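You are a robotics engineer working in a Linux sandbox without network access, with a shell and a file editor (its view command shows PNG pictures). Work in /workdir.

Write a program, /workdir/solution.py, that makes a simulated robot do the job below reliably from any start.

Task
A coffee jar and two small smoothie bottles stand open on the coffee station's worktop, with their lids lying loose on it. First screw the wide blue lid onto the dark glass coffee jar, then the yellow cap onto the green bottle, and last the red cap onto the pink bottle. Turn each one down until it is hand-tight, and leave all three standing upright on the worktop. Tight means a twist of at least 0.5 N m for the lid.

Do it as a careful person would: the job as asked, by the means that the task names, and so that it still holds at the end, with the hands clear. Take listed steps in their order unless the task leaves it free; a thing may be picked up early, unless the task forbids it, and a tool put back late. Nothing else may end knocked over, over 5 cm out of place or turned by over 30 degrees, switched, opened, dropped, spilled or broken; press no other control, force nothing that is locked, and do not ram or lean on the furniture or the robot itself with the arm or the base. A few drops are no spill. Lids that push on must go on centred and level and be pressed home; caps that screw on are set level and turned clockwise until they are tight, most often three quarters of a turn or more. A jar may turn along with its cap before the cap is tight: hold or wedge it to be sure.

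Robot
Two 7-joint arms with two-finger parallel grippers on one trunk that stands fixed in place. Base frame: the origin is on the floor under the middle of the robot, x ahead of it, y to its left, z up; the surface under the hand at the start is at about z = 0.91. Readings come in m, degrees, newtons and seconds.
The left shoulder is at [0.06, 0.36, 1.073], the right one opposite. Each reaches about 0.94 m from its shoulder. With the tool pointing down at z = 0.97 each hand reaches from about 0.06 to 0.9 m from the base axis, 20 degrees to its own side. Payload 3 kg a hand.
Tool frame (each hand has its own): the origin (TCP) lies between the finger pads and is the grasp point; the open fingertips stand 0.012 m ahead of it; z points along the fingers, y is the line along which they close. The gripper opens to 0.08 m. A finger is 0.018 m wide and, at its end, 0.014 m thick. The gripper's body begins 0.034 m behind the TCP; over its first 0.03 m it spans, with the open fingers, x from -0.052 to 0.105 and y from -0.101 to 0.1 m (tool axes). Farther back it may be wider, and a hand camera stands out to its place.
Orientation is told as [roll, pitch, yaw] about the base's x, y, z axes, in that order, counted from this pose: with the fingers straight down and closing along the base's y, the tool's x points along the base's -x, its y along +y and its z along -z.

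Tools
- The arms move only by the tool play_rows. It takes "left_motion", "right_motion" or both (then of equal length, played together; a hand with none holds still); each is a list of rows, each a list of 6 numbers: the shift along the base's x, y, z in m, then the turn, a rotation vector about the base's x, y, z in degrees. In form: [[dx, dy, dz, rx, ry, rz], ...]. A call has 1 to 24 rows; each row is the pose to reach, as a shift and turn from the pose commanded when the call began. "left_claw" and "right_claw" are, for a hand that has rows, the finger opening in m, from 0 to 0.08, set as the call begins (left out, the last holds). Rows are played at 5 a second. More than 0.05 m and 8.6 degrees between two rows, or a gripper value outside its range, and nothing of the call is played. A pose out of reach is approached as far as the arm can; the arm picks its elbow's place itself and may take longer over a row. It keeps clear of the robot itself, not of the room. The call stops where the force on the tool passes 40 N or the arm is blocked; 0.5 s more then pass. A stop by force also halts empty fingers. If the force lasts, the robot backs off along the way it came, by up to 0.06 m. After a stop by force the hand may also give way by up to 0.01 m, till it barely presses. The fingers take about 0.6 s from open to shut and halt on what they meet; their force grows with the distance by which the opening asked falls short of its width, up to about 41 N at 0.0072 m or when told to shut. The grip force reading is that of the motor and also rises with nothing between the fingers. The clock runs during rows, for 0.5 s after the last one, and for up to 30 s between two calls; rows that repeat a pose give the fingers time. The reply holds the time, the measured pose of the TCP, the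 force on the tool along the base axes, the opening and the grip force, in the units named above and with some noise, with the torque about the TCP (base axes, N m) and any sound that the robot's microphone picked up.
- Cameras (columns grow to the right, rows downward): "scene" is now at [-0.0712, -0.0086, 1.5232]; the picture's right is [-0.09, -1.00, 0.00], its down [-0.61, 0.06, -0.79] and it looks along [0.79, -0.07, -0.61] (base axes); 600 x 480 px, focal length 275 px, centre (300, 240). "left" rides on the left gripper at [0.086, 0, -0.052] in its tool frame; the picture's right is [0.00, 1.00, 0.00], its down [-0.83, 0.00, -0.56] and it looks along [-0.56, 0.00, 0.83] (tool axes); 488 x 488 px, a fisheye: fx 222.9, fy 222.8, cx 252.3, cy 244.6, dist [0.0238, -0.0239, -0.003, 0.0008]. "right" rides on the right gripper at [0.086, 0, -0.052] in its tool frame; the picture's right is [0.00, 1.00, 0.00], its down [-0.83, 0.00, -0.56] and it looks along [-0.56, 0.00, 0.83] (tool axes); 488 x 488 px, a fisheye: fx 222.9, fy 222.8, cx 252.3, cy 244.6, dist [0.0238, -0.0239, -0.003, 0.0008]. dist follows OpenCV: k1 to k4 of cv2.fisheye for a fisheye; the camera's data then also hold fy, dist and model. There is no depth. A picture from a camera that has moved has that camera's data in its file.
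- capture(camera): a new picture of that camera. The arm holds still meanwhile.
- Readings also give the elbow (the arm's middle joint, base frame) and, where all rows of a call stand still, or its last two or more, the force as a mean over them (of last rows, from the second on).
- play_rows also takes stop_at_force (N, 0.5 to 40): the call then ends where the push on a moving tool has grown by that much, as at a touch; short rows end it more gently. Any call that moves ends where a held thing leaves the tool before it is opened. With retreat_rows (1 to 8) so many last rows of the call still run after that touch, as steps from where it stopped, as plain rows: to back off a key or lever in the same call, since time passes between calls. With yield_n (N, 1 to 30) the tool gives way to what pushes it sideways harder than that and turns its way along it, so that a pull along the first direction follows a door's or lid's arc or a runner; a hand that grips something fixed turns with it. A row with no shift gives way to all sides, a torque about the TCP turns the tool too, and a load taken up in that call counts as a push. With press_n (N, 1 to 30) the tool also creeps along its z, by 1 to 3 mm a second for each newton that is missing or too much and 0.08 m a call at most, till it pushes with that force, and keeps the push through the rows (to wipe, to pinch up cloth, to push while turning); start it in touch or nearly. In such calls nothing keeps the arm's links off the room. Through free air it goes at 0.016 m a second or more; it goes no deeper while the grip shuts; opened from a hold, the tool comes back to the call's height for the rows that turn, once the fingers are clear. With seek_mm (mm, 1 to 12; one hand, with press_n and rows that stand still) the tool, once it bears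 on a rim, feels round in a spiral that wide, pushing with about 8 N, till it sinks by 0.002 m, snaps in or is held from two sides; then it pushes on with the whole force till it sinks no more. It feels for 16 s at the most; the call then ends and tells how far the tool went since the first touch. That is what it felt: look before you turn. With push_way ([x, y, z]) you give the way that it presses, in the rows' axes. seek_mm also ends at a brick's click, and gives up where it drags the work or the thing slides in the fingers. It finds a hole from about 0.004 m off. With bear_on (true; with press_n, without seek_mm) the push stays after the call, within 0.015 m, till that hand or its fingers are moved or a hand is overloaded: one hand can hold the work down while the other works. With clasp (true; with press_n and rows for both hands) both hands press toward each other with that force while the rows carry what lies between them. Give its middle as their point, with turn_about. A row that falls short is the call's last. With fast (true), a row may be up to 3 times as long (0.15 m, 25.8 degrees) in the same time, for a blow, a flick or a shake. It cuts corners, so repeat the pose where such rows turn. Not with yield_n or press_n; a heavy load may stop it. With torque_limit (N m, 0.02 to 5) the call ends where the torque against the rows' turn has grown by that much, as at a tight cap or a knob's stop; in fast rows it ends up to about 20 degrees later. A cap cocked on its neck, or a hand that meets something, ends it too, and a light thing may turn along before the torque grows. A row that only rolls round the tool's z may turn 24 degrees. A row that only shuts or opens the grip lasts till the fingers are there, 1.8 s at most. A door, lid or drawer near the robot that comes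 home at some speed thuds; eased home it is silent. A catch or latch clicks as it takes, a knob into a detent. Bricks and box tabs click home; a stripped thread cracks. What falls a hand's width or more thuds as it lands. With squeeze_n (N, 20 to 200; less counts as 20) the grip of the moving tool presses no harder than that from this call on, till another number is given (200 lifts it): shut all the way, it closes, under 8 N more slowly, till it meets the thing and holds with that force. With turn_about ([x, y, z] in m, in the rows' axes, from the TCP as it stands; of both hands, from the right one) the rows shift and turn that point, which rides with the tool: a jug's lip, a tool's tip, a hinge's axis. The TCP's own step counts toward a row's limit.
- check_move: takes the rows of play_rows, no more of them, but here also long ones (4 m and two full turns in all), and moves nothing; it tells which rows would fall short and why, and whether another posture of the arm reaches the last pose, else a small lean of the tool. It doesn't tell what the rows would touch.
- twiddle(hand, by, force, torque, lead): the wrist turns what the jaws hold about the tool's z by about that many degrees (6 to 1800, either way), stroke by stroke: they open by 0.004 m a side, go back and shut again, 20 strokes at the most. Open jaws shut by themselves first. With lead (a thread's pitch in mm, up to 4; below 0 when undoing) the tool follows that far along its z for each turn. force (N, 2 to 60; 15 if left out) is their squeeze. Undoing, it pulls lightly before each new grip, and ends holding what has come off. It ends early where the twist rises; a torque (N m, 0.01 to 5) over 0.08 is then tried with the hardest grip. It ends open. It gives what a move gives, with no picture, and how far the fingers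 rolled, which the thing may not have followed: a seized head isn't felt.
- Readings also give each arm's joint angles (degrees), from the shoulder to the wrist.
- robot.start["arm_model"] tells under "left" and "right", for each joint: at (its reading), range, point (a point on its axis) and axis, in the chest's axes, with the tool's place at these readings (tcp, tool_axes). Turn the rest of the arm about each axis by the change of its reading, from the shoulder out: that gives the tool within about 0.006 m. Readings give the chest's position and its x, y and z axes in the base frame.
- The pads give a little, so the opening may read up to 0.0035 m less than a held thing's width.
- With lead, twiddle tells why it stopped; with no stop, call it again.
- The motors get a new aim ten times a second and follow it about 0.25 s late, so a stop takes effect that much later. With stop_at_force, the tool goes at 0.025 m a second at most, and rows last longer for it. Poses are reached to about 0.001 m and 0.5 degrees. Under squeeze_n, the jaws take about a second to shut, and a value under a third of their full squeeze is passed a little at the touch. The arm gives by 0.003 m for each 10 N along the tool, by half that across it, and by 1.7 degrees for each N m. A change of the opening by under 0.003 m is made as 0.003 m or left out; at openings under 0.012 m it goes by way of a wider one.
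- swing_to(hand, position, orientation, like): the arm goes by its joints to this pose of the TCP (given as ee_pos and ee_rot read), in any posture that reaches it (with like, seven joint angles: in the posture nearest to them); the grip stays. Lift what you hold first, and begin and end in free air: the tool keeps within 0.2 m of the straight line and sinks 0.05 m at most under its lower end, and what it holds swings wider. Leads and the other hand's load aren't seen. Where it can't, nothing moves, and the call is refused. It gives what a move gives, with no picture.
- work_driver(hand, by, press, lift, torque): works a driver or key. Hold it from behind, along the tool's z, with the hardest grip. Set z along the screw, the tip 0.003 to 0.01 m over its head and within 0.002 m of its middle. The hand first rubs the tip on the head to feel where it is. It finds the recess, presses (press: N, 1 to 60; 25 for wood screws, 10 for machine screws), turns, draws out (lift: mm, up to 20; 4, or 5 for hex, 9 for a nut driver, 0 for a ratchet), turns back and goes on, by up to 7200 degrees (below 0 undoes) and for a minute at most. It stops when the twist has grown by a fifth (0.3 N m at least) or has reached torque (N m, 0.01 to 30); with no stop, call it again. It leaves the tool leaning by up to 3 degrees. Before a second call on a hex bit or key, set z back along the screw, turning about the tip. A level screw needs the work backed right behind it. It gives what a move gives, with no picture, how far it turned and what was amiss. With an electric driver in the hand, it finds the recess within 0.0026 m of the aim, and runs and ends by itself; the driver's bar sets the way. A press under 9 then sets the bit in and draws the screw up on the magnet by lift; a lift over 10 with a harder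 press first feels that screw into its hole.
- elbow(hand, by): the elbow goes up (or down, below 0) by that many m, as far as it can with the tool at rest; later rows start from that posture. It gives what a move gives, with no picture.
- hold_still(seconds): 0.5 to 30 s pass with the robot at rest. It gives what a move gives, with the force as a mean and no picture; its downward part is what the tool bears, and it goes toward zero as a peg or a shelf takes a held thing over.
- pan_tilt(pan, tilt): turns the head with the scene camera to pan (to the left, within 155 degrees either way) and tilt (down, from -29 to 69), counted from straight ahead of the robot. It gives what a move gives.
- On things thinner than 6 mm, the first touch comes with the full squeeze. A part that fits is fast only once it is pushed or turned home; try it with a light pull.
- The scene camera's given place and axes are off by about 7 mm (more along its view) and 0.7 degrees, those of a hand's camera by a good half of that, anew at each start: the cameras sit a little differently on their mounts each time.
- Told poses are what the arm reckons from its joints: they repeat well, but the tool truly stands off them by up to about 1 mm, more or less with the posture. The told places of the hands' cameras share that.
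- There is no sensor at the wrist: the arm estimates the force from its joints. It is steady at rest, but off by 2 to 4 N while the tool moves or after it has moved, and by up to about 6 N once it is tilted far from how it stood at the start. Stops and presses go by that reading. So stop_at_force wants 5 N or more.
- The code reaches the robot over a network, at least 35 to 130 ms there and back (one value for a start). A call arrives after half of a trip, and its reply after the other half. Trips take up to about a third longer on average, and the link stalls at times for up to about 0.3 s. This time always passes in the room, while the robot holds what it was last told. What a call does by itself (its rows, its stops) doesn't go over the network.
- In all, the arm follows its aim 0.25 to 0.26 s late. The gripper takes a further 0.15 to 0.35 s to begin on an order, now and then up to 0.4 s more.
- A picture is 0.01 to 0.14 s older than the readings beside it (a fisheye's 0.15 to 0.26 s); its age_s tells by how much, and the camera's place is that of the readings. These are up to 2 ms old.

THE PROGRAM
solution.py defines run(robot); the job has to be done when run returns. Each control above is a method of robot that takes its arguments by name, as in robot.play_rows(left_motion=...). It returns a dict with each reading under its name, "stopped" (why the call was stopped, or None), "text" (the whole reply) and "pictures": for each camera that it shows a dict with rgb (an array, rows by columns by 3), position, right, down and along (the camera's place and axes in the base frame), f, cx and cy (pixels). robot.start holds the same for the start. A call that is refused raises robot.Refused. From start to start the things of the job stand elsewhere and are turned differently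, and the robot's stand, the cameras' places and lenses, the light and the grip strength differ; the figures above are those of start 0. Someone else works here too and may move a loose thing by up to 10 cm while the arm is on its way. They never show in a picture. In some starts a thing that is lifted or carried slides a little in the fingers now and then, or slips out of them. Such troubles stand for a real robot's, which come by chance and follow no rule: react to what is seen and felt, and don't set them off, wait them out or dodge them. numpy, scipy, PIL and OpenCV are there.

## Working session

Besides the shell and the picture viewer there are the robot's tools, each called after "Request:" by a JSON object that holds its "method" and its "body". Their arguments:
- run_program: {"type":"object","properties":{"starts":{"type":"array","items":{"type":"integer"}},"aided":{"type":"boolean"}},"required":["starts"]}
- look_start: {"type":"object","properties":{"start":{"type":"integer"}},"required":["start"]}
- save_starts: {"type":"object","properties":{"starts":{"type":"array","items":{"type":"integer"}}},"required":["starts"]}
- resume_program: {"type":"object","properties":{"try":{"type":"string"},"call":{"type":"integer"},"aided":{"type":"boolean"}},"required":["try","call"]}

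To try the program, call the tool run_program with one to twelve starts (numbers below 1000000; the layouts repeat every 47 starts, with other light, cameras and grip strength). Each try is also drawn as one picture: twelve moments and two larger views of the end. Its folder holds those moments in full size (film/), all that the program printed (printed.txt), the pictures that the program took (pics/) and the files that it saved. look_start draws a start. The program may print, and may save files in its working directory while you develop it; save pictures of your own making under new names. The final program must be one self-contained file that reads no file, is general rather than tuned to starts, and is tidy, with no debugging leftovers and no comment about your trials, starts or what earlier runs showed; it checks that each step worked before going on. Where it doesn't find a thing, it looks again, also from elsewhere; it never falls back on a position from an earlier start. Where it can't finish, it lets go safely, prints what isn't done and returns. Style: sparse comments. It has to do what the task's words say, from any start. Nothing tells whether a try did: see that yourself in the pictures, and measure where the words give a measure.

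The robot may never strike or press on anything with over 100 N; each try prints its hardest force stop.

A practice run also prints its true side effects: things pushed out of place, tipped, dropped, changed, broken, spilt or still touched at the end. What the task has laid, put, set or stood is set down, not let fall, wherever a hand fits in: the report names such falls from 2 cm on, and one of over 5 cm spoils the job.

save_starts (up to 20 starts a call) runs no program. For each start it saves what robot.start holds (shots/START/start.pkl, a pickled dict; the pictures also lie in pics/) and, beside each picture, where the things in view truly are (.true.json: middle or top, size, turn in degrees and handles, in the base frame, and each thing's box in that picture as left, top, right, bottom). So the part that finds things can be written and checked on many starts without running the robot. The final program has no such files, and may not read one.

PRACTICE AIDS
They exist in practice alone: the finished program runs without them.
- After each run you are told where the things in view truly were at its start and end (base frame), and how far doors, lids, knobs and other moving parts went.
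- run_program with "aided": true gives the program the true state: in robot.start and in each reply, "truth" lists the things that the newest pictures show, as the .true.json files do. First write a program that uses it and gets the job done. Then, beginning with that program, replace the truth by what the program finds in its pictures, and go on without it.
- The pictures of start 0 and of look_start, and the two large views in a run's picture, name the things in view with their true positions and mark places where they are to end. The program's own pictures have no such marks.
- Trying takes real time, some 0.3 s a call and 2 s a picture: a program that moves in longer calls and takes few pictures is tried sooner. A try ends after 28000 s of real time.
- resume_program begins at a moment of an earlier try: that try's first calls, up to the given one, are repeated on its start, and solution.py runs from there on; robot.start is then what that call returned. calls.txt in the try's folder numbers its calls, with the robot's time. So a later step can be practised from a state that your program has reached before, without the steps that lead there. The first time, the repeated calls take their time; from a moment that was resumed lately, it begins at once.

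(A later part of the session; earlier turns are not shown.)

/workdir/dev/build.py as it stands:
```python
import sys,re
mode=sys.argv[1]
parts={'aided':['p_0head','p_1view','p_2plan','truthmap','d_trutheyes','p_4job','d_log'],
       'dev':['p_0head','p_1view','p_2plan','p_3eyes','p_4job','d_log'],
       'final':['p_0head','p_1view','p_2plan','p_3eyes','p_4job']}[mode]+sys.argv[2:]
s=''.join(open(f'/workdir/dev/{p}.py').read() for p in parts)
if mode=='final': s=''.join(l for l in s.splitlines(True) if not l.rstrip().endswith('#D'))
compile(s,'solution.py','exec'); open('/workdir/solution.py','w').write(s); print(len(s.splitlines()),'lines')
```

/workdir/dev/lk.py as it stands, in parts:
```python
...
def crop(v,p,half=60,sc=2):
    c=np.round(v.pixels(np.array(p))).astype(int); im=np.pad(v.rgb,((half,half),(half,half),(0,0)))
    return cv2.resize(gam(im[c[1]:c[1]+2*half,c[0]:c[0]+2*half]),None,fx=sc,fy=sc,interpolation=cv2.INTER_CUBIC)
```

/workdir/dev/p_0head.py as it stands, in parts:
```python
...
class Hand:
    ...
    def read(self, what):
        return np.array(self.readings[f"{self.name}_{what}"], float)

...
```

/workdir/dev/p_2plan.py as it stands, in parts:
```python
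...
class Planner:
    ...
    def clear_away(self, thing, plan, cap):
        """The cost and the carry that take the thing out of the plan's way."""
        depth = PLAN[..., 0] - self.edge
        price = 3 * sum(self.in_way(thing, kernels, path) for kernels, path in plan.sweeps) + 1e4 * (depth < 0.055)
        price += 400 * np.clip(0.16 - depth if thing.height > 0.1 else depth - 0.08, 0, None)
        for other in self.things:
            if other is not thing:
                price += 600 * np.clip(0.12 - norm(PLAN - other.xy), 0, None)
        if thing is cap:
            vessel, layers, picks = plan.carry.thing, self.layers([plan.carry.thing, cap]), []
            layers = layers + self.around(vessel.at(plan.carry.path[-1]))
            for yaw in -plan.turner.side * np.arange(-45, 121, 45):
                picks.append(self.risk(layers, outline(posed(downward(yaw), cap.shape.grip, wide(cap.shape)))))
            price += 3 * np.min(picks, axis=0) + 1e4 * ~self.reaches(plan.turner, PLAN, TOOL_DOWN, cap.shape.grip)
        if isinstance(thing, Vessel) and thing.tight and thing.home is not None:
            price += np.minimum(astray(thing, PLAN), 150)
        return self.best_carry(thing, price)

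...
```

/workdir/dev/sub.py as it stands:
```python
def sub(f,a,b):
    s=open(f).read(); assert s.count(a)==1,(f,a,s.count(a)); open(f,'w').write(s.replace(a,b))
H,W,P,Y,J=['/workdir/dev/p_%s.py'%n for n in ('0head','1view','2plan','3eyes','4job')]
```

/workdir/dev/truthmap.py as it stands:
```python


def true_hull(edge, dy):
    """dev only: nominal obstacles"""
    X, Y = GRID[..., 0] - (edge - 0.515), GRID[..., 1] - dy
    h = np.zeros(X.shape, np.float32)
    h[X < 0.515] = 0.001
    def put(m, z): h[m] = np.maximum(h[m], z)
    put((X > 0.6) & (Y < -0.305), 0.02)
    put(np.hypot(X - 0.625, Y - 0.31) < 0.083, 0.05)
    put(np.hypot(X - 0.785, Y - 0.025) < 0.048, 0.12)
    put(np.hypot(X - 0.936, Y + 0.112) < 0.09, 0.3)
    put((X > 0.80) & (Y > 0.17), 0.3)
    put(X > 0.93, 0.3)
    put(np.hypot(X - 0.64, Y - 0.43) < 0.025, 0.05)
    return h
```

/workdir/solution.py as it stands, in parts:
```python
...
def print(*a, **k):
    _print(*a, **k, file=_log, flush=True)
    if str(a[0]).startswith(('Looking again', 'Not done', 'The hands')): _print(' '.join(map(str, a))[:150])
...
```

```bash
cd /workdir; ls -la /tmp/charts.pkl; nproc; (time python dev/t16.py 0 > /tmp/o0a.txt 2>&1 & python dev/t16.py 1 > /tmp/o1a.txt 2>&1; wait) 2>&1 | tail -3; cat /tmp/o0a.txt /tmp/o1a.txt | cut -c1-330
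```

```text
-rw-r--r-- 1 agent agent 16033547 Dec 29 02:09 /tmp/charts.pkl
2
real	1m27.476s
user	1m24.522s
sys	0m1.517s
_start1  mv pin(0.18,0.14) mv gre(0.13,0.08) | cof80 r10r(0.066,-0.01) mv cof(0.19,-0.24) | gre32 l10r(0.066,0.03) mv gre(0.17,-0.11) | pin20 l10r(0.078,-0.05) H pin63 H gre48 off [24, 11, 12] 33s
start17  mv gre(0.18,0.03) | cof89 r0r(0.064,-0.01) mv cof(0.18,-0.21) | gre52 l10r(0.064,0.03) mv gre(0.18,-0.13) | pin148 l30r(0.104,-0.05) H pin258 H gre20 H cof7 off [14, 14, 9] 34s
start28  | cof45 r0r(0.064,-0.01) mv cof(0.21,-0.14) | gre54 r0r(0.068,-0.29) | pin11 l0l(0.108,-0.05) H pin21 H gre11 off [14, 15, 13] 8s
_start3  mv gre(0.17,0.05) | cof31 r0r(0.066,-0.01) mv cof(0.21,-0.14) | gre30 l0l(0.062,0.18) | pin130 l0r(0.110,-0.05) H pin31 H gre15 off [13, 14, 12] 11s
start14  mv gre(0.16,0.19) | cof77 r10r(0.068,-0.01) mv cof(0.19,-0.24) | gre84 r40r(0.068,0.03) mv gre(0.18,-0.14) | pin30 l30r(0.108,-0.05) H pin35 H gre15 off [14, 14, 13] 15s
_start2  mv gre(0.24,-0.07) | cof113 r10r(0.066,-0.01) mv cof(0.24,-0.23) | gre47 r10r(0.082,-0.22) | pin30 l10r(0.102,-0.05) H pin27 H gre7 off [12, 14, 15] 10s
start29  mv pin(0.24,0.14) | cof48 l0l(0.064,0.19) | gre40 l0l(0.064,0.03) mv gre(0.20,-0.10) mv red(0.06,-0.17) | pin19 l0l(0.112,-0.03) H pin60 H cof44 H gre28 off [12, 15, 14] 33s
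_start9  | cof135 r30r(0.060,-0.02) mv cof(0.26,-0.11) | gre33 l0l(0.064,0.19) | pin39 l0r(0.112,-0.05) H pin72 H gre52 off [24, 13, 14] 10s
```

```bash
cd /workdir; python - <<'E'
exec(open('dev/sub.py').read())
sub(P,"""        price += 400 * np.clip(0.16 - depth if thing.height > 0.1 else depth - 0.08, 0, None)
""","""        price += 400 * np.clip(0.16 - depth if thing.height > 0.1 else depth - 0.08, 0, None) + 2e3 * np.clip(depth - 0.21, 0, None)
""")
E
(python dev/t16.py 0 > /tmp/o0b.txt 2>&1 & python dev/t16.py 1 > /tmp/o1b.txt 2>&1; wait); cat /tmp/o0b.txt /tmp/o1b.txt | cut -c1-330
```

```text
_start1  mv pin(0.18,0.14) mv gre(0.13,0.08) | cof80 r10r(0.066,-0.01) mv cof(0.19,-0.24) | gre32 l10r(0.066,0.03) mv gre(0.17,-0.11) | pin20 l10r(0.078,-0.05) H pin63 H gre48 off [24, 11, 12] 33s
start17  mv gre(0.18,0.03) | cof89 r0r(0.064,-0.01) mv cof(0.18,-0.21) | gre52 l10r(0.064,0.03) mv gre(0.18,-0.13) | pin148 l30r(0.104,-0.05) H pin258 H gre20 H cof7 off [14, 14, 9] 33s
start28  | cof45 r0r(0.064,-0.01) mv cof(0.21,-0.14) | gre54 r0r(0.068,-0.29) | pin11 l0l(0.108,-0.05) H pin21 H gre11 off [14, 15, 13] 8s
_start3  mv gre(0.17,0.05) | cof31 r0r(0.066,-0.01) mv cof(0.21,-0.14) | gre30 l0l(0.062,0.18) | pin130 l0r(0.106,-0.05) H pin31 H gre15 off [13, 14, 12] 11s
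start14  mv gre(0.16,0.19) | cof77 r10r(0.068,-0.01) mv cof(0.19,-0.24) | gre84 r40r(0.068,0.03) mv gre(0.18,-0.14) | pin30 l30r(0.108,-0.05) H pin35 H gre15 off [14, 14, 13] 15s
_start2  mv gre(0.19,0.05) | cof115 r10r(0.066,-0.01) mv cof(0.23,-0.23) | gre54 r10r(0.070,-0.21) | pin30 l10r(0.102,-0.05) H pin28 H gre8 off [15, 13, 15] 12s
start29  mv pin(0.23,0.15) | cof49 l0l(0.064,0.19) | gre40 l0l(0.064,0.03) mv gre(0.20,-0.10) mv red(0.06,-0.17) | pin19 l0l(0.112,-0.03) H pin60 H cof44 H gre28 off [12, 15, 14] 34s
_start9  | cof135 r30r(0.060,-0.02) mv cof(0.26,-0.11) | gre33 l0l(0.064,0.19) | pin39 l0r(0.112,-0.05) H pin72 H gre52 off [24, 13, 14] 10s
```

```bash
cd /workdir; python dev/build.py final; python -m pyflakes solution.py 2>&1 | head; grep -n "#" solution.py | cut -c1-170; grep -n "print\|open(\|pickle\|truth" solution.py; awk 'length>135' solution.py | wc -l; python - <<'E'
import ast,collections
s=open('/workdir/solution.py').read(); t=ast.parse(s)
names=collections.Counter()
for n in ast.walk(t):
    if isinstance(n,ast.Name) and isinstance(n.ctx,ast.Load): names[n.id]+=1
    if isinstance(n,ast.Attribute) and isinstance(n.ctx,ast.Load): names[n.attr]+=1
for n in ast.walk(t):
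    if isinstance(n,(ast.FunctionDef,ast.ClassDef)) and not names[n.name]: print('unused def',n.name)
    if isinstance(n,ast.Name) and isinstance(n.ctx,ast.Store) and not names[n.id]: print('unused name',n.id,n.lineno)
    if isinstance(n,ast.Attribute) and isinstance(n.ctx,ast.Store) and not names[n.attr]: print('unused attr',n.attr,n.lineno)
    if isinstance(n,(ast.Import,ast.ImportFrom)):
        for a in n.names:
            if not names[a.asname or a.name]: print('unused import',a.name)
E
```

```text
1366 lines
python3.13: No module named pyflakes
25:# tiers: stacked cylinders (radius, top); grip: height of a grip from above; width: the opening there;
26:# profile: (height, radius) from the bottom up. No grip puts a cap's top in the slot behind the pads, where it would wedge.
37:# waist: the opening in the side grip; back: how far before the axis that grip is; sink: from the rim to the thread;
38:# firm: for how many steps the cap is turned on under a firm twist
43:# hue: in degrees, give or take spread; saturation: at least; brightness: at most, as a share of the worktop's
414:OVERHEAD = 400  # the price of lifting a cap over everything; its path is then the goal alone
700:# x, y to the hand's own side, height, yaw to its own side, lean
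762:    # a step in colour, steady along the outline
766:    # lines that run with the outline, on it and just inside
771:    # the worktop's speckle outside and none inside
857:        tint = tint._replace(saturation=min(tint.saturation, 0.25))  # glare makes it pale
870:        # rims, bellies and handles stand out over worktop that shows bare
983:# A cap in the hand, and the place and grip with which it can be laid down
1159:        # the first touch is off the middle: it tells the rim's height even if the cap has slid in the fingers
1255:            # a stiff cap goes on a little under a firm twist, and a weak grip slips before the twist is hard
453:def footprint(radius):
535:                kernels = outline(posed(rot, height, wide(thing.shape)) + [footprint(thing.radius)])
606:        risk = self.risk(self.layers([cap]), outline(posed(TOOL_DOWN, cap.shape.grip, OPEN) + [footprint(cap.radius + 0.01)]))
1356:            print("Looking again:", setback)
1358:            print("The hands are not clear:", trouble)
1364:            print("The hands are not clear:", setback)
1366:    print("Not done:", ", ".join(undone) or "putting the vessels back")
1
unused def run
unused name _ 1347
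unused name _ 174
unused name _ 252
unused name _ 643
unused name _ 801
unused name _ 1085
unused name _ 1104
unused name _ 1163
unused name _ 1309
unused name _ 377
unused name _ 377
unused name _ 532
unused name _ 565
unused name _ 505
unused name _ 507
```

Request:
{"method": "run_program", "body": {"starts": [200,201,202,203,204,205,206,207,208,209,210,211], "aided": false}}

```text
start 200: the program ran to its end; ended at 1096 s after 771 calls; force stops 0; side effects: none; picture: runs/054_start200/film.png
truly, at the start (base frame, m): coffee jar middle [0.765, -0.123, 0.991], turned 104.0 degrees; smoothie bottle middle [0.648, 0.075, 0.984], turned -110.0 degrees; smoothie bottle middle [0.723, 0.202, 0.984], turned -27.0 degrees; lid middle [0.63, 0.15, 0.917], turned 90.0 degrees; lid middle [0.64, -0.17, 0.923], turned 90.0 degrees; slice of bread middle [0.675, 0.361, 0.923]; side plate middle [0.675, 0.36, 0.92], turned 90.0 degrees; pod coffee brewer lid middle [0.915, 0.295, 1.156], turned to -0.0 degrees (shut 0.0, open 100.0); lid middle [0.63, -0.04, 0.917], turned 90.0 degrees; sugar bowl lid middle [0.835, 0.075, 0.986], turned 90.0 degrees; coffee pod middle [0.69, 0.48, 0.928], turned -90.0 degrees; sugar bowl middle [0.835, 0.075, 0.942], turned 90.0 degrees; coffee pod middle [0.67, 0.54, 0.928], turned -90.0 degrees
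truly, at the end (base frame, m): coffee jar middle [0.763, -0.136, 0.991], turned 104.0 degrees; smoothie bottle middle [0.664, 0.077, 0.984], turned -108.0 degrees; smoothie bottle middle [0.717, 0.193, 0.984], turned -30.0 degrees; coffee pod middle [0.67, 0.54, 0.928], turned -90.0 degrees; coffee pod middle [0.69, 0.48, 0.928], turned -90.0 degrees; slice of bread middle [0.675, 0.361, 0.923]; side plate middle [0.675, 0.36, 0.92], turned 90.0 degrees; lid middle [0.717, 0.193, 1.054], turned 177.0 degrees
truly, parts that move: pod coffee brewer lid turns from 0 (shut) to 100 (open) degrees: -0 at the start, -0 to -0 on the way, -0 at the end; toaster browning dial turns from 0 (shut) to 250 (open) degrees: 100 at the start, 100 to 100 on the way, 100 at the end; toaster lever slides from 0 (shut) to 76 (open) mm: -0 at the start, -0 to -0 on the way, -0 at the end; pod coffee brewer power button slides from 0 (shut) to 3 (open) mm: -0 at the start, -0 to -0 on the way, -0 at the end; pod coffee brewer brew button slides from 0 (shut) to 3 (open) mm: -0 at the start, -0 to -0 on the way, -0 at the end; toaster cancel button slides from 0 (shut) to 2 (open) mm: -0 at the start, -0 to -0 on the way, -0 at the end; kettle lid turns from 0 (shut) to 82 (open) degrees: -0 at the start, -0 to -0 on the way, -0 at the end; kettle switch turns from 0 (shut) to 14 (open) degrees: 0 at the start, 0 to 0 on the way, 0 at the end

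start 201: the program ran to its end; ended at 1170 s after 831 calls; force stops 0; side effects: none; picture: runs/054_start201/film.png
truly, at the start (base frame, m): coffee jar middle [0.741, -0.086, 0.991], turned 162.0 degrees; smoothie bottle middle [0.669, 0.02, 0.984], turned -20.0 degrees; smoothie bottle middle [0.71, 0.159, 0.984], turned -36.0 degrees; pod coffee brewer lid middle [0.916, 0.245, 1.156], turned to -0.0 degrees (shut 0.0, open 100.0); slice of bread middle [0.675, 0.311, 0.923]; side plate middle [0.675, 0.31, 0.92], turned 90.0 degrees; lid middle [0.64, -0.22, 0.923], turned 90.0 degrees; lid middle [0.63, 0.1, 0.917], turned 90.0 degrees; coffee pod middle [0.69, 0.43, 0.928], turned -90.0 degrees; pod coffee brewer power button middle [1.016, 0.285, 1.147], slid to -0.0 (shut 0.0, open 0.003); coffee pod middle [0.67, 0.49, 0.928], turned -90.0 degrees; pod coffee brewer brew button middle [1.016, 0.205, 1.147], slid to -0.0 (shut 0.0, open 0.003); lid middle [0.63, -0.09, 0.917], turned 90.0 degrees; toaster browning dial middle [0.857, 0.42, 0.948], turned to 100.0 degrees (shut 0.0, open 250.0); sugar bowl lid middle [0.835, 0.025, 0.986], turned 90.0 degrees; pod coffee brewer middle [0.978, 0.188, 1.027], turned -90.0 degrees
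truly, at the end (base frame, m): coffee jar middle [0.737, -0.097, 0.991], turned 163.0 degrees; smoothie bottle middle [0.673, 0.008, 0.984], turned -39.0 degrees; smoothie bottle middle [0.705, 0.147, 0.984], turned -45.0 degrees; coffee pod middle [0.67, 0.49, 0.928], turned -90.0 degrees; coffee pod middle [0.69, 0.43, 0.928], turned -90.0 degrees; slice of bread middle [0.675, 0.311, 0.923]; side plate middle [0.675, 0.31, 0.92], turned 90.0 degrees; lid middle [0.705, 0.147, 1.054], turned -173.0 degrees
truly, parts that move: pod coffee brewer lid turns from 0 (shut) to 100 (open) degrees: -0 at the start, -0 to -0 on the way, -0 at the end; pod coffee brewer power button slides from 0 (shut) to 3 (open) mm: -0 at the start, -0 to -0 on the way, -0 at the end; pod coffee brewer brew button slides from 0 (shut) to 3 (open) mm: -0 at the start, -0 to -0 on the way, -0 at the end; toaster browning dial turns from 0 (shut) to 250 (open) degrees: 100 at the start, 100 to 100 on the way, 100 at the end; kettle switch turns from 0 (shut) to 14 (open) degrees: 0 at the start, 0 to 0 on the way, 0 at the end; kettle lid turns from 0 (shut) to 82 (open) degrees: -0 at the start, -0 to -0 on the way, -0 at the end; toaster lever slides from 0 (shut) to 76 (open) mm: -0 at the start, -0 to -0 on the way, -0 at the end; toaster cancel button slides from 0 (shut) to 2 (open) mm: -0 at the start, -0 to -0 on the way, -0 at the end

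start 202: the program ran to its end; ended at 1184 s after 824 calls; force stops 0; side effects: none; picture: runs/054_start202/film.png
truly, at the start (base frame, m): coffee jar middle [0.808, -0.305, 0.991], turned 38.0 degrees; smoothie bottle middle [0.712, -0.022, 0.984], turned -11.0 degrees; smoothie bottle middle [0.841, 0.077, 0.984], turned -41.0 degrees; lid middle [0.69, -0.27, 0.923], turned 90.0 degrees; lid middle [0.68, 0.05, 0.917], turned 90.0 degrees; lid middle [0.68, -0.14, 0.917], turned 90.0 degrees; slice of bread middle [0.726, 0.26, 0.923]; side plate middle [0.725, 0.26, 0.92], turned 90.0 degrees
truly, at the end (base frame, m): coffee jar middle [0.799, -0.295, 0.991], turned 38.0 degrees; smoothie bottle middle [0.718, -0.036, 0.984], turned -15.0 degrees; smoothie bottle middle [0.829, 0.069, 0.984], turned -46.0 degrees; coffee pod middle [0.72, 0.44, 0.928], turned -90.0 degrees; lid middle [0.799, -0.295, 1.063], turned -151.0 degrees; coffee pod middle [0.74, 0.38, 0.928], turned -90.0 degrees
truly, parts that move: pod coffee brewer lid turns from 0 (shut) to 100 (open) degrees: -0 at the start, -0 to -0 on the way, -0 at the end; toaster browning dial turns from 0 (shut) to 250 (open) degrees: 100 at the start, 100 to 100 on the way, 100 at the end; toaster lever slides from 0 (shut) to 76 (open) mm: -0 at the start, -0 to -0 on the way, -0 at the end; toaster cancel button slides from 0 (shut) to 2 (open) mm: -0 at the start, -0 to -0 on the way, -0 at the end; pod coffee brewer power button slides from 0 (shut) to 3 (open) mm: -0 at the start, -0 to -0 on the way, -0 at the end; kettle lid turns from 0 (shut) to 82 (open) degrees: -0 at the start, -0 to -0 on the way, -0 at the end; kettle switch turns from 0 (shut) to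 14 (open) degrees: 0 at the start, 0 to 0 on the way, 0 at the end; top coffee station drawer slides from 0 (shut) to 475 (open) mm: 0 at the start, 0 to 0 on the way, 0 at the end

start 203: the program ran to its end; ended at 1084 s after 760 calls; force stops 0; side effects: none; picture: runs/054_start203/film.png
truly, at the start (base frame, m): coffee jar middle [0.826, -0.211, 0.991], turned -34.0 degrees; smoothie bottle middle [0.602, -0.075, 0.984], turned 78.0 degrees; smoothie bottle middle [0.774, 0.074, 0.984], turned -79.0 degrees; lid middle [0.63, 0.05, 0.917], turned 90.0 degrees; lid middle [0.64, -0.27, 0.923], turned 90.0 degrees; slice of bread middle [0.676, 0.26, 0.923]; side plate middle [0.675, 0.26, 0.92], turned 90.0 degrees; lid middle [0.63, -0.14, 0.917], turned 90.0 degrees
truly, at the end (base frame, m): coffee jar middle [0.8, -0.213, 0.991], turned -40.0 degrees; smoothie bottle middle [0.61, -0.058, 0.984], turned 73.0 degrees; smoothie bottle middle [0.767, 0.063, 0.984], turned -79.0 degrees; coffee pod middle [0.67, 0.44, 0.928], turned -90.0 degrees; coffee pod middle [0.69, 0.38, 0.928], turned -90.0 degrees; slice of bread middle [0.676, 0.26, 0.923]; side plate middle [0.675, 0.26, 0.92], turned 90.0 degrees
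truly, parts that move: pod coffee brewer lid turns from 0 (shut) to 100 (open) degrees: -0 at the start, -0 to -0 on the way, -0 at the end; toaster browning dial turns from 0 (shut) to 250 (open) degrees: 100 at the start, 100 to 100 on the way, 100 at the end; toaster lever slides from 0 (shut) to 76 (open) mm: -0 at the start, -0 to -0 on the way, -0 at the end; pod coffee brewer power button slides from 0 (shut) to 3 (open) mm: -0 at the start, -0 to -0 on the way, -0 at the end; toaster cancel button slides from 0 (shut) to 2 (open) mm: -0 at the start, -0 to -0 on the way, -0 at the end; kettle lid turns from 0 (shut) to 82 (open) degrees: -0 at the start, -0 to -0 on the way, -0 at the end; kettle switch turns from 0 (shut) to 14 (open) degrees: 0 at the start, 0 to 0 on the way, 0 at the end; pod coffee brewer brew button slides from 0 (shut) to 3 (open) mm: -0 at the start, -0 to -0 on the way, -0 at the end

start 204: the program ran to its end; ended at 1311 s after 920 calls; force stops 0; side effects: none; picture: runs/054_start204/film.png
truly, at the start (base frame, m): coffee jar middle [0.765, -0.177, 0.991], turned 163.0 degrees; smoothie bottle middle [0.702, -0.001, 0.984], turned -168.0 degrees; smoothie bottle middle [0.727, 0.107, 0.984], turned -24.0 degrees; lid middle [0.64, -0.27, 0.923], turned 90.0 degrees; lid middle [0.63, -0.14, 0.917], turned 90.0 degrees; kettle lid middle [0.987, -0.165, 1.125], turned to -0.0 degrees (shut 0.0, open 82.0); kettle switch middle [0.889, -0.217, 0.948], turned to 0.0 degrees (shut 0.0, open 14.0); lid middle [0.63, 0.05, 0.917], turned 90.0 degrees; slice of bread middle [0.676, 0.26, 0.923]
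truly, at the end (base frame, m): coffee jar middle [0.775, -0.201, 0.991], turned 163.0 degrees; smoothie bottle middle [0.698, -0.012, 0.984], turned -166.0 degrees; smoothie bottle middle [0.723, 0.094, 0.984], turned -30.0 degrees; coffee pod middle [0.67, 0.44, 0.928], turned -90.0 degrees; coffee pod middle [0.69, 0.38, 0.928], turned -90.0 degrees; slice of bread middle [0.676, 0.26, 0.923]; side plate middle [0.675, 0.26, 0.92], turned 90.0 degrees; lid middle [0.775, -0.201, 1.063], turned -150.0 degrees
truly, parts that move: kettle lid turns from 0 (shut) to 82 (open) degrees: -0 at the start, -0 to -0 on the way, -0 at the end; kettle switch turns from 0 (shut) to 14 (open) degrees: 0 at the start, 0 to 0 on the way, 0 at the end; pod coffee brewer lid turns from 0 (shut) to 100 (open) degrees: -0 at the start, -0 to -0 on the way, -0 at the end; toaster browning dial turns from 0 (shut) to 250 (open) degrees: 100 at the start, 100 to 100 on the way, 100 at the end; toaster lever slides from 0 (shut) to 76 (open) mm: -0 at the start, -0 to -0 on the way, -0 at the end; pod coffee brewer power button slides from 0 (shut) to 3 (open) mm: -0 at the start, -0 to -0 on the way, -0 at the end; pod coffee brewer brew button slides from 0 (shut) to 3 (open) mm: -0 at the start, -0 to -0 on the way, -0 at the end; toaster cancel button slides from 0 (shut) to 2 (open) mm: -0 at the start, -0 to -0 on the way, -0 at the end
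Looking again: the right hand was stopped: stopped in row 4 (right hand): the held thing left the tool; the commanded pose is now the measured one
Looking again: the left hand was stopped: stopped in row 5 (left hand): the held thing left the tool; the commanded pose is now the measured one

start 205: the program ran to its end; ended at 1213 s after 875 calls; force stops 0; side effects: none; picture: runs/054_start205/film.png
truly, at the start (base frame, m): coffee jar middle [0.727, -0.177, 0.991], turned -94.0 degrees; smoothie bottle middle [0.735, -0.071, 0.984], turned 170.0 degrees; smoothie bottle middle [0.804, 0.304, 0.984], turned -73.0 degrees; lid middle [0.64, -0.27, 0.923], turned 90.0 degrees; lid middle [0.63, -0.14, 0.917], turned 90.0 degrees; lid middle [0.63, 0.05, 0.917], turned 90.0 degrees; slice of bread middle [0.676, 0.26, 0.923]; side plate middle [0.675, 0.26, 0.92], turned 90.0 degrees; kettle switch middle [0.889, -0.217, 0.948], turned to 0.0 degrees (shut 0.0, open 14.0); sugar bowl lid middle [0.835, -0.025, 0.986], turned 90.0 degrees; kettle lid middle [0.987, -0.165, 1.125], turned to -0.0 degrees (shut 0.0, open 82.0)
truly, at the end (base frame, m): coffee jar middle [0.714, -0.176, 0.991], turned -105.0 degrees; smoothie bottle middle [0.733, -0.081, 0.984], turned 165.0 degrees; smoothie bottle middle [0.787, 0.195, 0.984], turned -75.0 degrees; coffee pod middle [0.67, 0.44, 0.928], turned -90.0 degrees; coffee pod middle [0.69, 0.38, 0.928], turned -90.0 degrees; lid middle [0.714, -0.176, 1.063], turned -163.0 degrees; slice of bread middle [0.676, 0.26, 0.923]; side plate middle [0.675, 0.26, 0.92], turned 90.0 degrees
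truly, parts that move: kettle switch turns from 0 (shut) to 14 (open) degrees: 0 at the start, 0 to 0 on the way, 0 at the end; kettle lid turns from 0 (shut) to 82 (open) degrees: -0 at the start, -0 to -0 on the way, -0 at the end; pod coffee brewer lid turns from 0 (shut) to 100 (open) degrees: -0 at the start, -0 to -0 on the way, -0 at the end; toaster browning dial turns from 0 (shut) to 250 (open) degrees: 100 at the start, 100 to 100 on the way, 100 at the end; toaster lever slides from 0 (shut) to 76 (open) mm: -0 at the start, -0 to -0 on the way, -0 at the end; toaster cancel button slides from 0 (shut) to 2 (open) mm: -0 at the start, -0 to -0 on the way, -0 at the end; pod coffee brewer power button slides from 0 (shut) to 3 (open) mm: -0 at the start, -0 to -0 on the way, -0 at the end; pod coffee brewer brew button slides from 0 (shut) to 3 (open) mm: -0 at the start, -0 to -0 on the way, -0 at the end
Looking again: the fingers did not get down round the pink bottle

start 206: the program ran to its end; ended at 1485 s after 1005 calls; force stops 0; side effects: none; picture: runs/054_start206/film.png
truly, at the start (base frame, m): coffee jar middle [0.853, -0.214, 0.991], turned 135.0 degrees; smoothie bottle middle [0.686, -0.004, 0.984], turned -178.0 degrees; smoothie bottle middle [0.755, 0.116, 0.984], turned -88.0 degrees; lid middle [0.69, -0.22, 0.923], turned 90.0 degrees; lid middle [0.68, -0.09, 0.917], turned 90.0 degrees
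truly, at the end (base frame, m): coffee jar middle [0.801, -0.245, 0.991], turned 134.0 degrees; smoothie bottle middle [0.676, -0.014, 0.984], turned 164.0 degrees; smoothie bottle middle [0.742, 0.115, 0.984], turned -90.0 degrees; coffee pod middle [0.72, 0.49, 0.928], turned -90.0 degrees; coffee pod middle [0.74, 0.43, 0.928], turned -90.0 degrees; lid middle [0.801, -0.245, 1.063], turned -115.0 degrees; slice of bread middle [0.726, 0.31, 0.923]
truly, parts that move: pod coffee brewer lid turns from 0 (shut) to 100 (open) degrees: -0 at the start, -0 to -0 on the way, -0 at the end; toaster browning dial turns from 0 (shut) to 250 (open) degrees: 100 at the start, 100 to 100 on the way, 100 at the end; toaster lever slides from 0 (shut) to 76 (open) mm: -0 at the start, -0 to -0 on the way, -0 at the end; toaster cancel button slides from 0 (shut) to 2 (open) mm: -0 at the start, -0 to -0 on the way, -0 at the end; pod coffee brewer power button slides from 0 (shut) to 3 (open) mm: -0 at the start, -0 to -0 on the way, -0 at the end; pod coffee brewer brew button slides from 0 (shut) to 3 (open) mm: -0 at the start, -0 to -0 on the way, -0 at the end; kettle lid turns from 0 (shut) to 82 (open) degrees: -0 at the start, -0 to -0 on the way, -0 at the end; kettle switch turns from 0 (shut) to 14 (open) degrees: 0 at the start, 0 to 0 on the way, 0 at the end
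Looking again: the right hand was stopped: stopped in row 5 (right hand): the held thing left the tool; the commanded pose is now the measured one

start 207: the program ran to its end; ended at 1128 s after 811 calls; force stops 0; side effects: none; picture: runs/054_start207/film.png
truly, at the start (base frame, m): coffee jar middle [0.796, -0.243, 0.991], turned 6.0 degrees; smoothie bottle middle [0.656, -0.037, 0.984], turned -90.0 degrees; smoothie bottle middle [0.755, 0.129, 0.984], turned -70.0 degrees; lid middle [0.64, -0.27, 0.923], turned 90.0 degrees; lid middle [0.63, -0.14, 0.917], turned 90.0 degrees; lid middle [0.63, 0.05, 0.917], turned 90.0 degrees; slice of bread middle [0.676, 0.26, 0.923]; side plate middle [0.675, 0.26, 0.92], turned 90.0 degrees; pod coffee brewer lid middle [0.916, 0.195, 1.156], turned to -0.0 degrees (shut 0.0, open 100.0)
truly, at the end (base frame, m): coffee jar middle [0.781, -0.232, 0.991], turned 5.0 degrees; smoothie bottle middle [0.668, -0.045, 0.984], turned -105.0 degrees; smoothie bottle middle [0.75, 0.116, 0.984], turned -76.0 degrees; coffee pod middle [0.67, 0.44, 0.928], turned -90.0 degrees; coffee pod middle [0.69, 0.38, 0.928], turned -90.0 degrees; lid middle [0.781, -0.232, 1.063], turned -152.0 degrees; slice of bread middle [0.676, 0.26, 0.923]; side plate middle [0.675, 0.26, 0.92], turned 90.0 degrees
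truly, parts that move: pod coffee brewer lid turns from 0 (shut) to 100 (open) degrees: -0 at the start, -0 to -0 on the way, -0 at the end; toaster browning dial turns from 0 (shut) to 250 (open) degrees: 100 at the start, 100 to 100 on the way, 100 at the end; toaster lever slides from 0 (shut) to 76 (open) mm: -0 at the start, -0 to -0 on the way, -0 at the end; pod coffee brewer power button slides from 0 (shut) to 3 (open) mm: -0 at the start, -0 to -0 on the way, -0 at the end; pod coffee brewer brew button slides from 0 (shut) to 3 (open) mm: -0 at the start, -0 to -0 on the way, -0 at the end; toaster cancel button slides from 0 (shut) to 2 (open) mm: -0 at the start, -0 to -0 on the way, -0 at the end; kettle lid turns from 0 (shut) to 82 (open) degrees: -0 at the start, -0 to -0 on the way, -0 at the end; kettle switch turns from 0 (shut) to 14 (open) degrees: 0 at the start, 0 to 0 on the way, 0 at the end

start 208: the program ran to its end; ended at 1141 s after 809 calls; force stops 0; side effects: none; picture: runs/054_start208/film.png
truly, at the start (base frame, m): coffee jar middle [0.86, -0.185, 0.991], turned 122.0 degrees; smoothie bottle middle [0.719, 0.017, 0.984], turned -138.0 degrees; smoothie bottle middle [0.842, 0.175, 0.984], turned -51.0 degrees; slice of bread middle [0.725, 0.311, 0.923]; lid middle [0.68, 0.1, 0.917], turned 90.0 degrees; side plate middle [0.725, 0.31, 0.92], turned 90.0 degrees; pod coffee brewer lid middle [0.966, 0.245, 1.156], turned to -0.0 degrees (shut 0.0, open 100.0); coffee pod middle [0.74, 0.43, 0.928], turned -90.0 degrees; lid middle [0.69, -0.22, 0.923], turned 90.0 degrees; coffee pod middle [0.72, 0.49, 0.928], turned -90.0 degrees; sugar bowl lid middle [0.885, 0.025, 0.986], turned 90.0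 degrees; lid middle [0.68, -0.09, 0.917], turned 90.0 degrees; sugar bowl middle [0.885, 0.025, 0.942], turned 90.0 degrees; toaster browning dial middle [0.907, 0.42, 0.948], turned to 100.0 degrees (shut 0.0, open 250.0)
truly, at the end (base frame, m): coffee jar middle [0.795, -0.193, 0.991], turned 119.0 degrees; smoothie bottle middle [0.716, 0.003, 0.984], turned -137.0 degrees; smoothie bottle middle [0.831, 0.179, 0.984], turned -51.0 degrees; coffee pod middle [0.72, 0.49, 0.928], turned -90.0 degrees; coffee pod middle [0.74, 0.43, 0.928], turned -90.0 degrees; slice of bread middle [0.725, 0.311, 0.923]
truly, parts that move: pod coffee brewer lid turns from 0 (shut) to 100 (open) degrees: -0 at the start, -0 to -0 on the way, -0 at the end; toaster browning dial turns from 0 (shut) to 250 (open) degrees: 100 at the start, 100 to 100 on the way, 100 at the end; pod coffee brewer power button slides from 0 (shut) to 3 (open) mm: -0 at the start, -0 to -0 on the way, -0 at the end; toaster lever slides from 0 (shut) to 76 (open) mm: -0 at the start, -0 to -0 on the way, -0 at the end; toaster cancel button slides from 0 (shut) to 2 (open) mm: -0 at the start, -0 to -0 on the way, -0 at the end; pod coffee brewer brew button slides from 0 (shut) to 3 (open) mm: -0 at the start, -0 to -0 on the way, -0 at the end; kettle lid turns from 0 (shut) to 82 (open) degrees: -0 at the start, -0 to -0 on the way, -0 at the end; kettle switch turns from 0 (shut) to 14 (open) degrees: 0 at the start, 0 to 0 on the way, 0 at the end

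start 209: the program ran to its end; ended at 1224 s after 909 calls; force stops 0; side effects: none; picture: runs/054_start209/film.png
truly, at the start (base frame, m): coffee jar middle [0.767, -0.175, 0.991], turned -83.0 degrees; smoothie bottle middle [0.602, 0.0, 0.984], turned -84.0 degrees; smoothie bottle middle [0.736, 0.115, 0.984], turned -143.0 degrees; lid middle [0.64, -0.22, 0.923], turned 90.0 degrees; pod coffee brewer lid middle [0.916, 0.245, 1.156], turned to -0.0 degrees (shut 0.0, open 100.0); lid middle [0.63, 0.1, 0.917], turned 90.0 degrees; slice of bread middle [0.676, 0.31, 0.923]; side plate middle [0.675, 0.31, 0.92], turned 90.0 degrees; lid middle [0.63, -0.09, 0.917], turned 90.0 degrees; sugar bowl lid middle [0.835, 0.025, 0.986], turned 90.0 degrees; sugar bowl middle [0.835, 0.025, 0.942], turned 90.0 degrees; coffee pod middle [0.69, 0.43, 0.928], turned -90.0 degrees; pod coffee brewer brew button middle [1.016, 0.205, 1.147], slid to -0.0 (shut 0.0, open 0.003); pod coffee brewer power button middle [1.016, 0.285, 1.147], slid to -0.0 (shut 0.0, open 0.003)
truly, at the end (base frame, m): coffee jar middle [0.765, -0.178, 0.991], turned -82.0 degrees; smoothie bottle middle [0.615, -0.009, 0.984], turned -106.0 degrees; smoothie bottle middle [0.725, 0.106, 0.984], turned -150.0 degrees; coffee pod middle [0.67, 0.49, 0.928], turned -90.0 degrees; coffee pod middle [0.69, 0.43, 0.928], turned -90.0 degrees; slice of bread middle [0.676, 0.31, 0.923]; side plate middle [0.675, 0.31, 0.92], turned 90.0 degrees
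truly, parts that move: pod coffee brewer lid turns from 0 (shut) to 100 (open) degrees: -0 at the start, -0 to -0 on the way, -0 at the end; pod coffee brewer brew button slides from 0 (shut) to 3 (open) mm: -0 at the start, -0 to -0 on the way, -0 at the end; pod coffee brewer power button slides from 0 (shut) to 3 (open) mm: -0 at the start, -0 to -0 on the way, -0 at the end; toaster browning dial turns from 0 (shut) to 250 (open) degrees: 100 at the start, 100 to 100 on the way, 100 at the end; toaster lever slides from 0 (shut) to 76 (open) mm: -0 at the start, -0 to -0 on the way, -0 at the end; toaster cancel button slides from 0 (shut) to 2 (open) mm: -0 at the start, -0 to -0 on the way, -0 at the end; kettle lid turns from 0 (shut) to 82 (open) degrees: -0 at the start, -0 to -0 on the way, -0 at the end; kettle switch turns from 0 (shut) to 14 (open) degrees: 0 at the start, 0 to 0 on the way, 0 at the end

start 210: the program ran to its end; ended at 1004 s after 739 calls; force stops 0; side effects: none; picture: runs/054_start210/film.png
truly, at the start (base frame, m): coffee jar middle [0.696, -0.142, 0.991], turned 13.0 degrees; smoothie bottle middle [0.596, 0.016, 0.984], turned -69.0 degrees; smoothie bottle middle [0.749, 0.152, 0.984], turned -35.0 degrees; pod coffee brewer lid middle [0.866, 0.245, 1.156], turned to -0.0 degrees (shut 0.0, open 100.0); slice of bread middle [0.625, 0.311, 0.923]; lid middle [0.59, -0.22, 0.923], turned 90.0 degrees; side plate middle [0.625, 0.31, 0.92], turned 90.0 degrees; lid middle [0.58, 0.1, 0.917], turned 90.0 degrees; coffee pod middle [0.64, 0.43, 0.928], turned -90.0 degrees; kettle lid middle [0.937, -0.115, 1.125], turned to -0.0 degrees (shut 0.0, open 82.0); lid middle [0.58, -0.09, 0.917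], turned 90.0 degrees; coffee pod middle [0.62, 0.49, 0.928], turned -90.0 degrees; kettle switch middle [0.84, -0.167, 0.948], turned to 0.0 degrees (shut 0.0, open 14.0); pod coffee brewer power button middle [0.966, 0.285, 1.147], slid to -0.0 (shut 0.0, open 0.003); toaster browning dial middle [0.807, 0.42, 0.948], turned to 100.0 degrees (shut 0.0, open 250.0); pod coffee brewer brew button middle [0.966, 0.205, 1.147], slid to -0.0 (shut 0.0, open 0.003)
truly, at the end (base frame, m): coffee jar middle [0.701, -0.126, 0.991], turned 12.0 degrees; smoothie bottle middle [0.591, 0.029, 0.984], turned -75.0 degrees; smoothie bottle middle [0.745, 0.141, 0.984], turned -44.0 degrees; coffee pod middle [0.62, 0.49, 0.928], turned -90.0 degrees; coffee pod middle [0.64, 0.43, 0.928], turned -90.0 degrees; slice of bread middle [0.625, 0.311, 0.923]; side plate middle [0.625, 0.31, 0.92], turned 90.0 degrees; lid middle [0.701, -0.126, 1.063], turned -152.0 degrees
truly, parts that move: pod coffee brewer lid turns from 0 (shut) to 100 (open) degrees: -0 at the start, -0 to -0 on the way, -0 at the end; kettle lid turns from 0 (shut) to 82 (open) degrees: -0 at the start, -0 to -0 on the way, -0 at the end; kettle switch turns from 0 (shut) to 14 (open) degrees: 0 at the start, 0 to 0 on the way, 0 at the end; pod coffee brewer power button slides from 0 (shut) to 3 (open) mm: -0 at the start, -0 to -0 on the way, -0 at the end; toaster browning dial turns from 0 (shut) to 250 (open) degrees: 100 at the start, 100 to 100 on the way, 100 at the end; pod coffee brewer brew button slides from 0 (shut) to 3 (open) mm: -0 at the start, -0 to -0 on the way, -0 at the end; toaster lever slides from 0 (shut) to 76 (open) mm: -0 at the start, -0 to -0 on the way, -0 at the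 end; toaster cancel button slides from 0 (shut) to 2 (open) mm: -0 at the start, -0 to -0 on the way, -0 at the end

start 211: the program ran to its end; ended at 1098 s after 813 calls; force stops 0; side effects: none; picture: runs/054_start211/film.png
truly, at the start (base frame, m): coffee jar middle [0.695, -0.188, 0.991], turned -159.0 degrees; smoothie bottle middle [0.59, -0.048, 0.984], turned -129.0 degrees; smoothie bottle middle [0.749, 0.239, 0.984], turned 84.0 degrees; lid middle [0.59, -0.27, 0.923], turned 90.0 degrees; slice of bread middle [0.626, 0.261, 0.923]; side plate middle [0.625, 0.26, 0.92], turned 90.0 degrees; lid middle [0.58, 0.05, 0.917], turned 90.0 degrees; lid middle [0.58, -0.14, 0.917], turned 90.0 degrees; pod coffee brewer lid middle [0.866, 0.195, 1.156], turned to -0.0 degrees (shut 0.0, open 100.0); coffee pod middle [0.64, 0.38, 0.928], turned -90.0 degrees; kettle lid middle [0.937, -0.165, 1.125], turned to -0.0 degrees (shut 0.0, open 82.0); coffee pod middle [0.62, 0.44, 0.928], turned -90.0 degrees; kettle switch middle [0.84, -0.217, 0.948], turned to 0.0 degrees (shut 0.0, open 14.0); sugar bowl lid middle [0.785, -0.025, 0.986], turned 90.0 degrees
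truly, at the end (base frame, m): coffee jar middle [0.699, -0.204, 0.991], turned -169.0 degrees; smoothie bottle middle [0.607, -0.04, 0.984], turned -135.0 degrees; smoothie bottle middle [0.744, 0.224, 0.984], turned 75.0 degrees; coffee pod middle [0.62, 0.44, 0.928], turned -90.0 degrees; coffee pod middle [0.64, 0.38, 0.928], turned -90.0 degrees; lid middle [0.699, -0.204, 1.063], turned -160.0 degrees; slice of bread middle [0.626, 0.261, 0.923]; lid middle [0.744, 0.224, 1.054], turned 163.0 degrees; side plate middle [0.625, 0.26, 0.92], turned 90.0 degrees
truly, parts that move: pod coffee brewer lid turns from 0 (shut) to 100 (open) degrees: -0 at the start, -0 to -0 on the way, -0 at the end; kettle lid turns from 0 (shut) to 82 (open) degrees: -0 at the start, -0 to -0 on the way, -0 at the end; kettle switch turns from 0 (shut) to 14 (open) degrees: 0 at the start, 0 to 0 on the way, 0 at the end; toaster browning dial turns from 0 (shut) to 250 (open) degrees: 100 at the start, 100 to 100 on the way, 100 at the end; toaster lever slides from 0 (shut) to 76 (open) mm: -0 at the start, -0 to -0 on the way, -0 at the end; pod coffee brewer power button slides from 0 (shut) to 3 (open) mm: -0 at the start, -0 to -0 on the way, -0 at the end; pod coffee brewer brew button slides from 0 (shut) to 3 (open) mm: -0 at the start, -0 to -0 on the way, -0 at the end; toaster cancel button slides from 0 (shut) to 2 (open) mm: -0 at the start, -0 to -0 on the way, -0 at the end
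```

```bash
cd /workdir; cp solution.py dev/final_054.py; ls runs/054_start200 runs/054_start200/film; ls runs/054_start200/pics | tail -5; for s in 200 204 205 206; do echo == $s; cat runs/054_start$s/printed.txt | head; done; python -c "
from PIL import Image
print(Image.open('/workdir/runs/054_start200/film.png').size)"
```

```text
runs/054_start200:
calls.txt
film
film.png
pics
printed.txt
solution.py

runs/054_start200/film:
00_0s.png
01_36s.png
02_96s.png
03_135s.png
04_194s.png
05_268s.png
06_368s.png
07_505s.png
08_697s.png
09_815s.png
10_954s.png
11_1096s.png
797_left.png
801_left.json
801_left.png
826_left.json
826_left.png
== 200
== 204
Looking again: the right hand was stopped: stopped in row 4 (right hand): the held thing left the tool; the commanded pose is now the measured one
Looking again: the left hand was stopped: stopped in row 5 (left hand): the held thing left the tool; the commanded pose is now the measured one
== 205
Looking again: the fingers did not get down round the pink bottle
== 206
Looking again: the right hand was stopped: stopped in row 5 (right hand): the held thing left the tool; the commanded pose is now the measured one
(1280, 1000)
```

View /workdir/runs/054_start205/film.png

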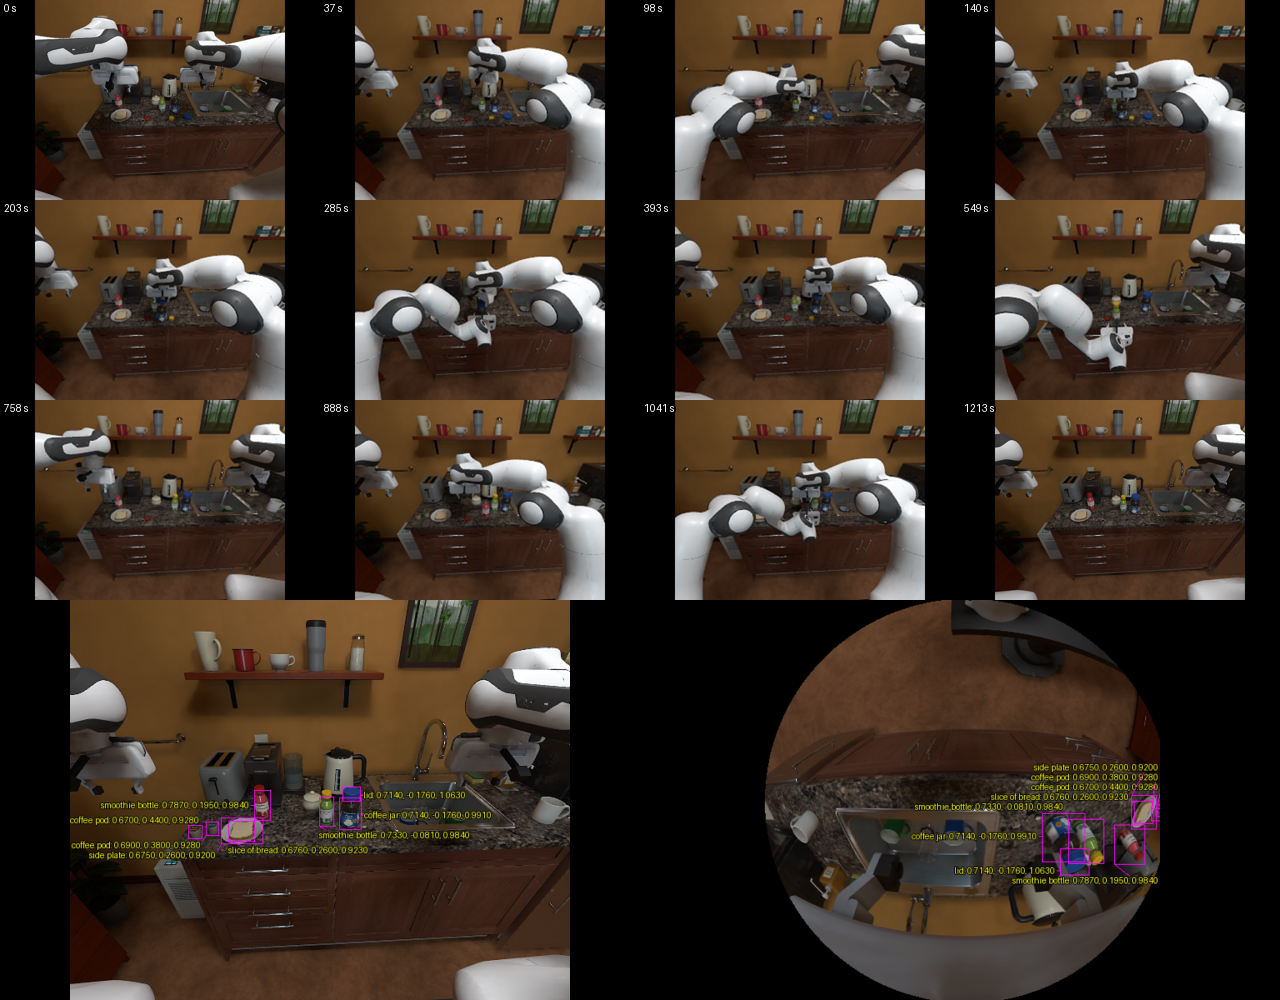

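```bash
cd /workdir; cat > dev/ends.py <<'E'
import sys,glob
from PIL import Image,ImageDraw
ds=sorted(glob.glob(f'/workdir/runs/{sys.argv[1]}_start*'))
W,Hh=440,260
M=Image.new('RGB',(W*3,Hh*((len(ds)+2)//3)))
for k,d in enumerate(ds):
    im=Image.open(sorted(glob.glob(d+'/film/*.png'))[-1]).convert('RGB')
    import numpy as np, cv2
    a=np.asarray(im); h=cv2.cvtColor(a,cv2.COLOR_RGB2HSV)
    m=(abs(h[...,0].astype(int)-110)<6)&(h[...,1]>150)&(h[...,2]>70)
    m[:120]=0
    n,l,st,c=cv2.connectedComponentsWithStats(m.astype(np.uint8))
    x,y=(c[1+st[1:,4].argmax()] if n>1 else (330,240))
    t=im.crop((int(x-165),int(y-40),int(x+55),int(y+90))).resize((W,Hh),Image.LANCZOS)
    t=Image.fromarray((255*(np.asarray(t)/255)**0.7).astype(np.uint8))
    ImageDraw.Draw(t).text((4,4),d.split('/')[-1],fill='white')
    M.paste(t,(W*(k%3),Hh*(k//3)))
M.save('/workdir/dev/m.png')
E
python dev/ends.py 054; sed -n '1,5p;200,215p' runs/054_start200/calls.txt | cut -c1-260; cat runs/054_start200/pics/826_left.json | head -c 900; ls runs/054_start200/pics | grep -c true
```

```text
1 2.8 s play_rows
2 5.6 s play_rows
3 8.2 s play_rows
4 9.4 s hold_still
5 9.5 s capture
200 297.6 s play_rows
201 298.6 s play_rows
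202 299.7 s play_rows
203 300.7 s play_rows
204 301.7 s play_rows
205 303.5 s play_rows
206 307.1 s play_rows
207 307.9 s play_rows
208 308.8 s play_rows
209 309.6 s play_rows
210 311.4 s play_rows
211 312.2 s play_rows
212 313.2 s play_rows
213 314.2 s play_rows
214 315.2 s play_rows
215 316.2 s play_rows
{"position": [0.578, 0.0748, 1.1711], "right": [-0.0055, 1.0, 0.0003], "down": [0.8274, 0.0044, 0.5616], "along": [0.5616, 0.0033, -0.8274], "f": 222.9, "cx": 252.3, "cy": 244.6, "fy": 222.8, "dist": [0.0238, -0.0239, -0.003, 0.0008], "model": "fisheye", "age_s": 0.172}0
```

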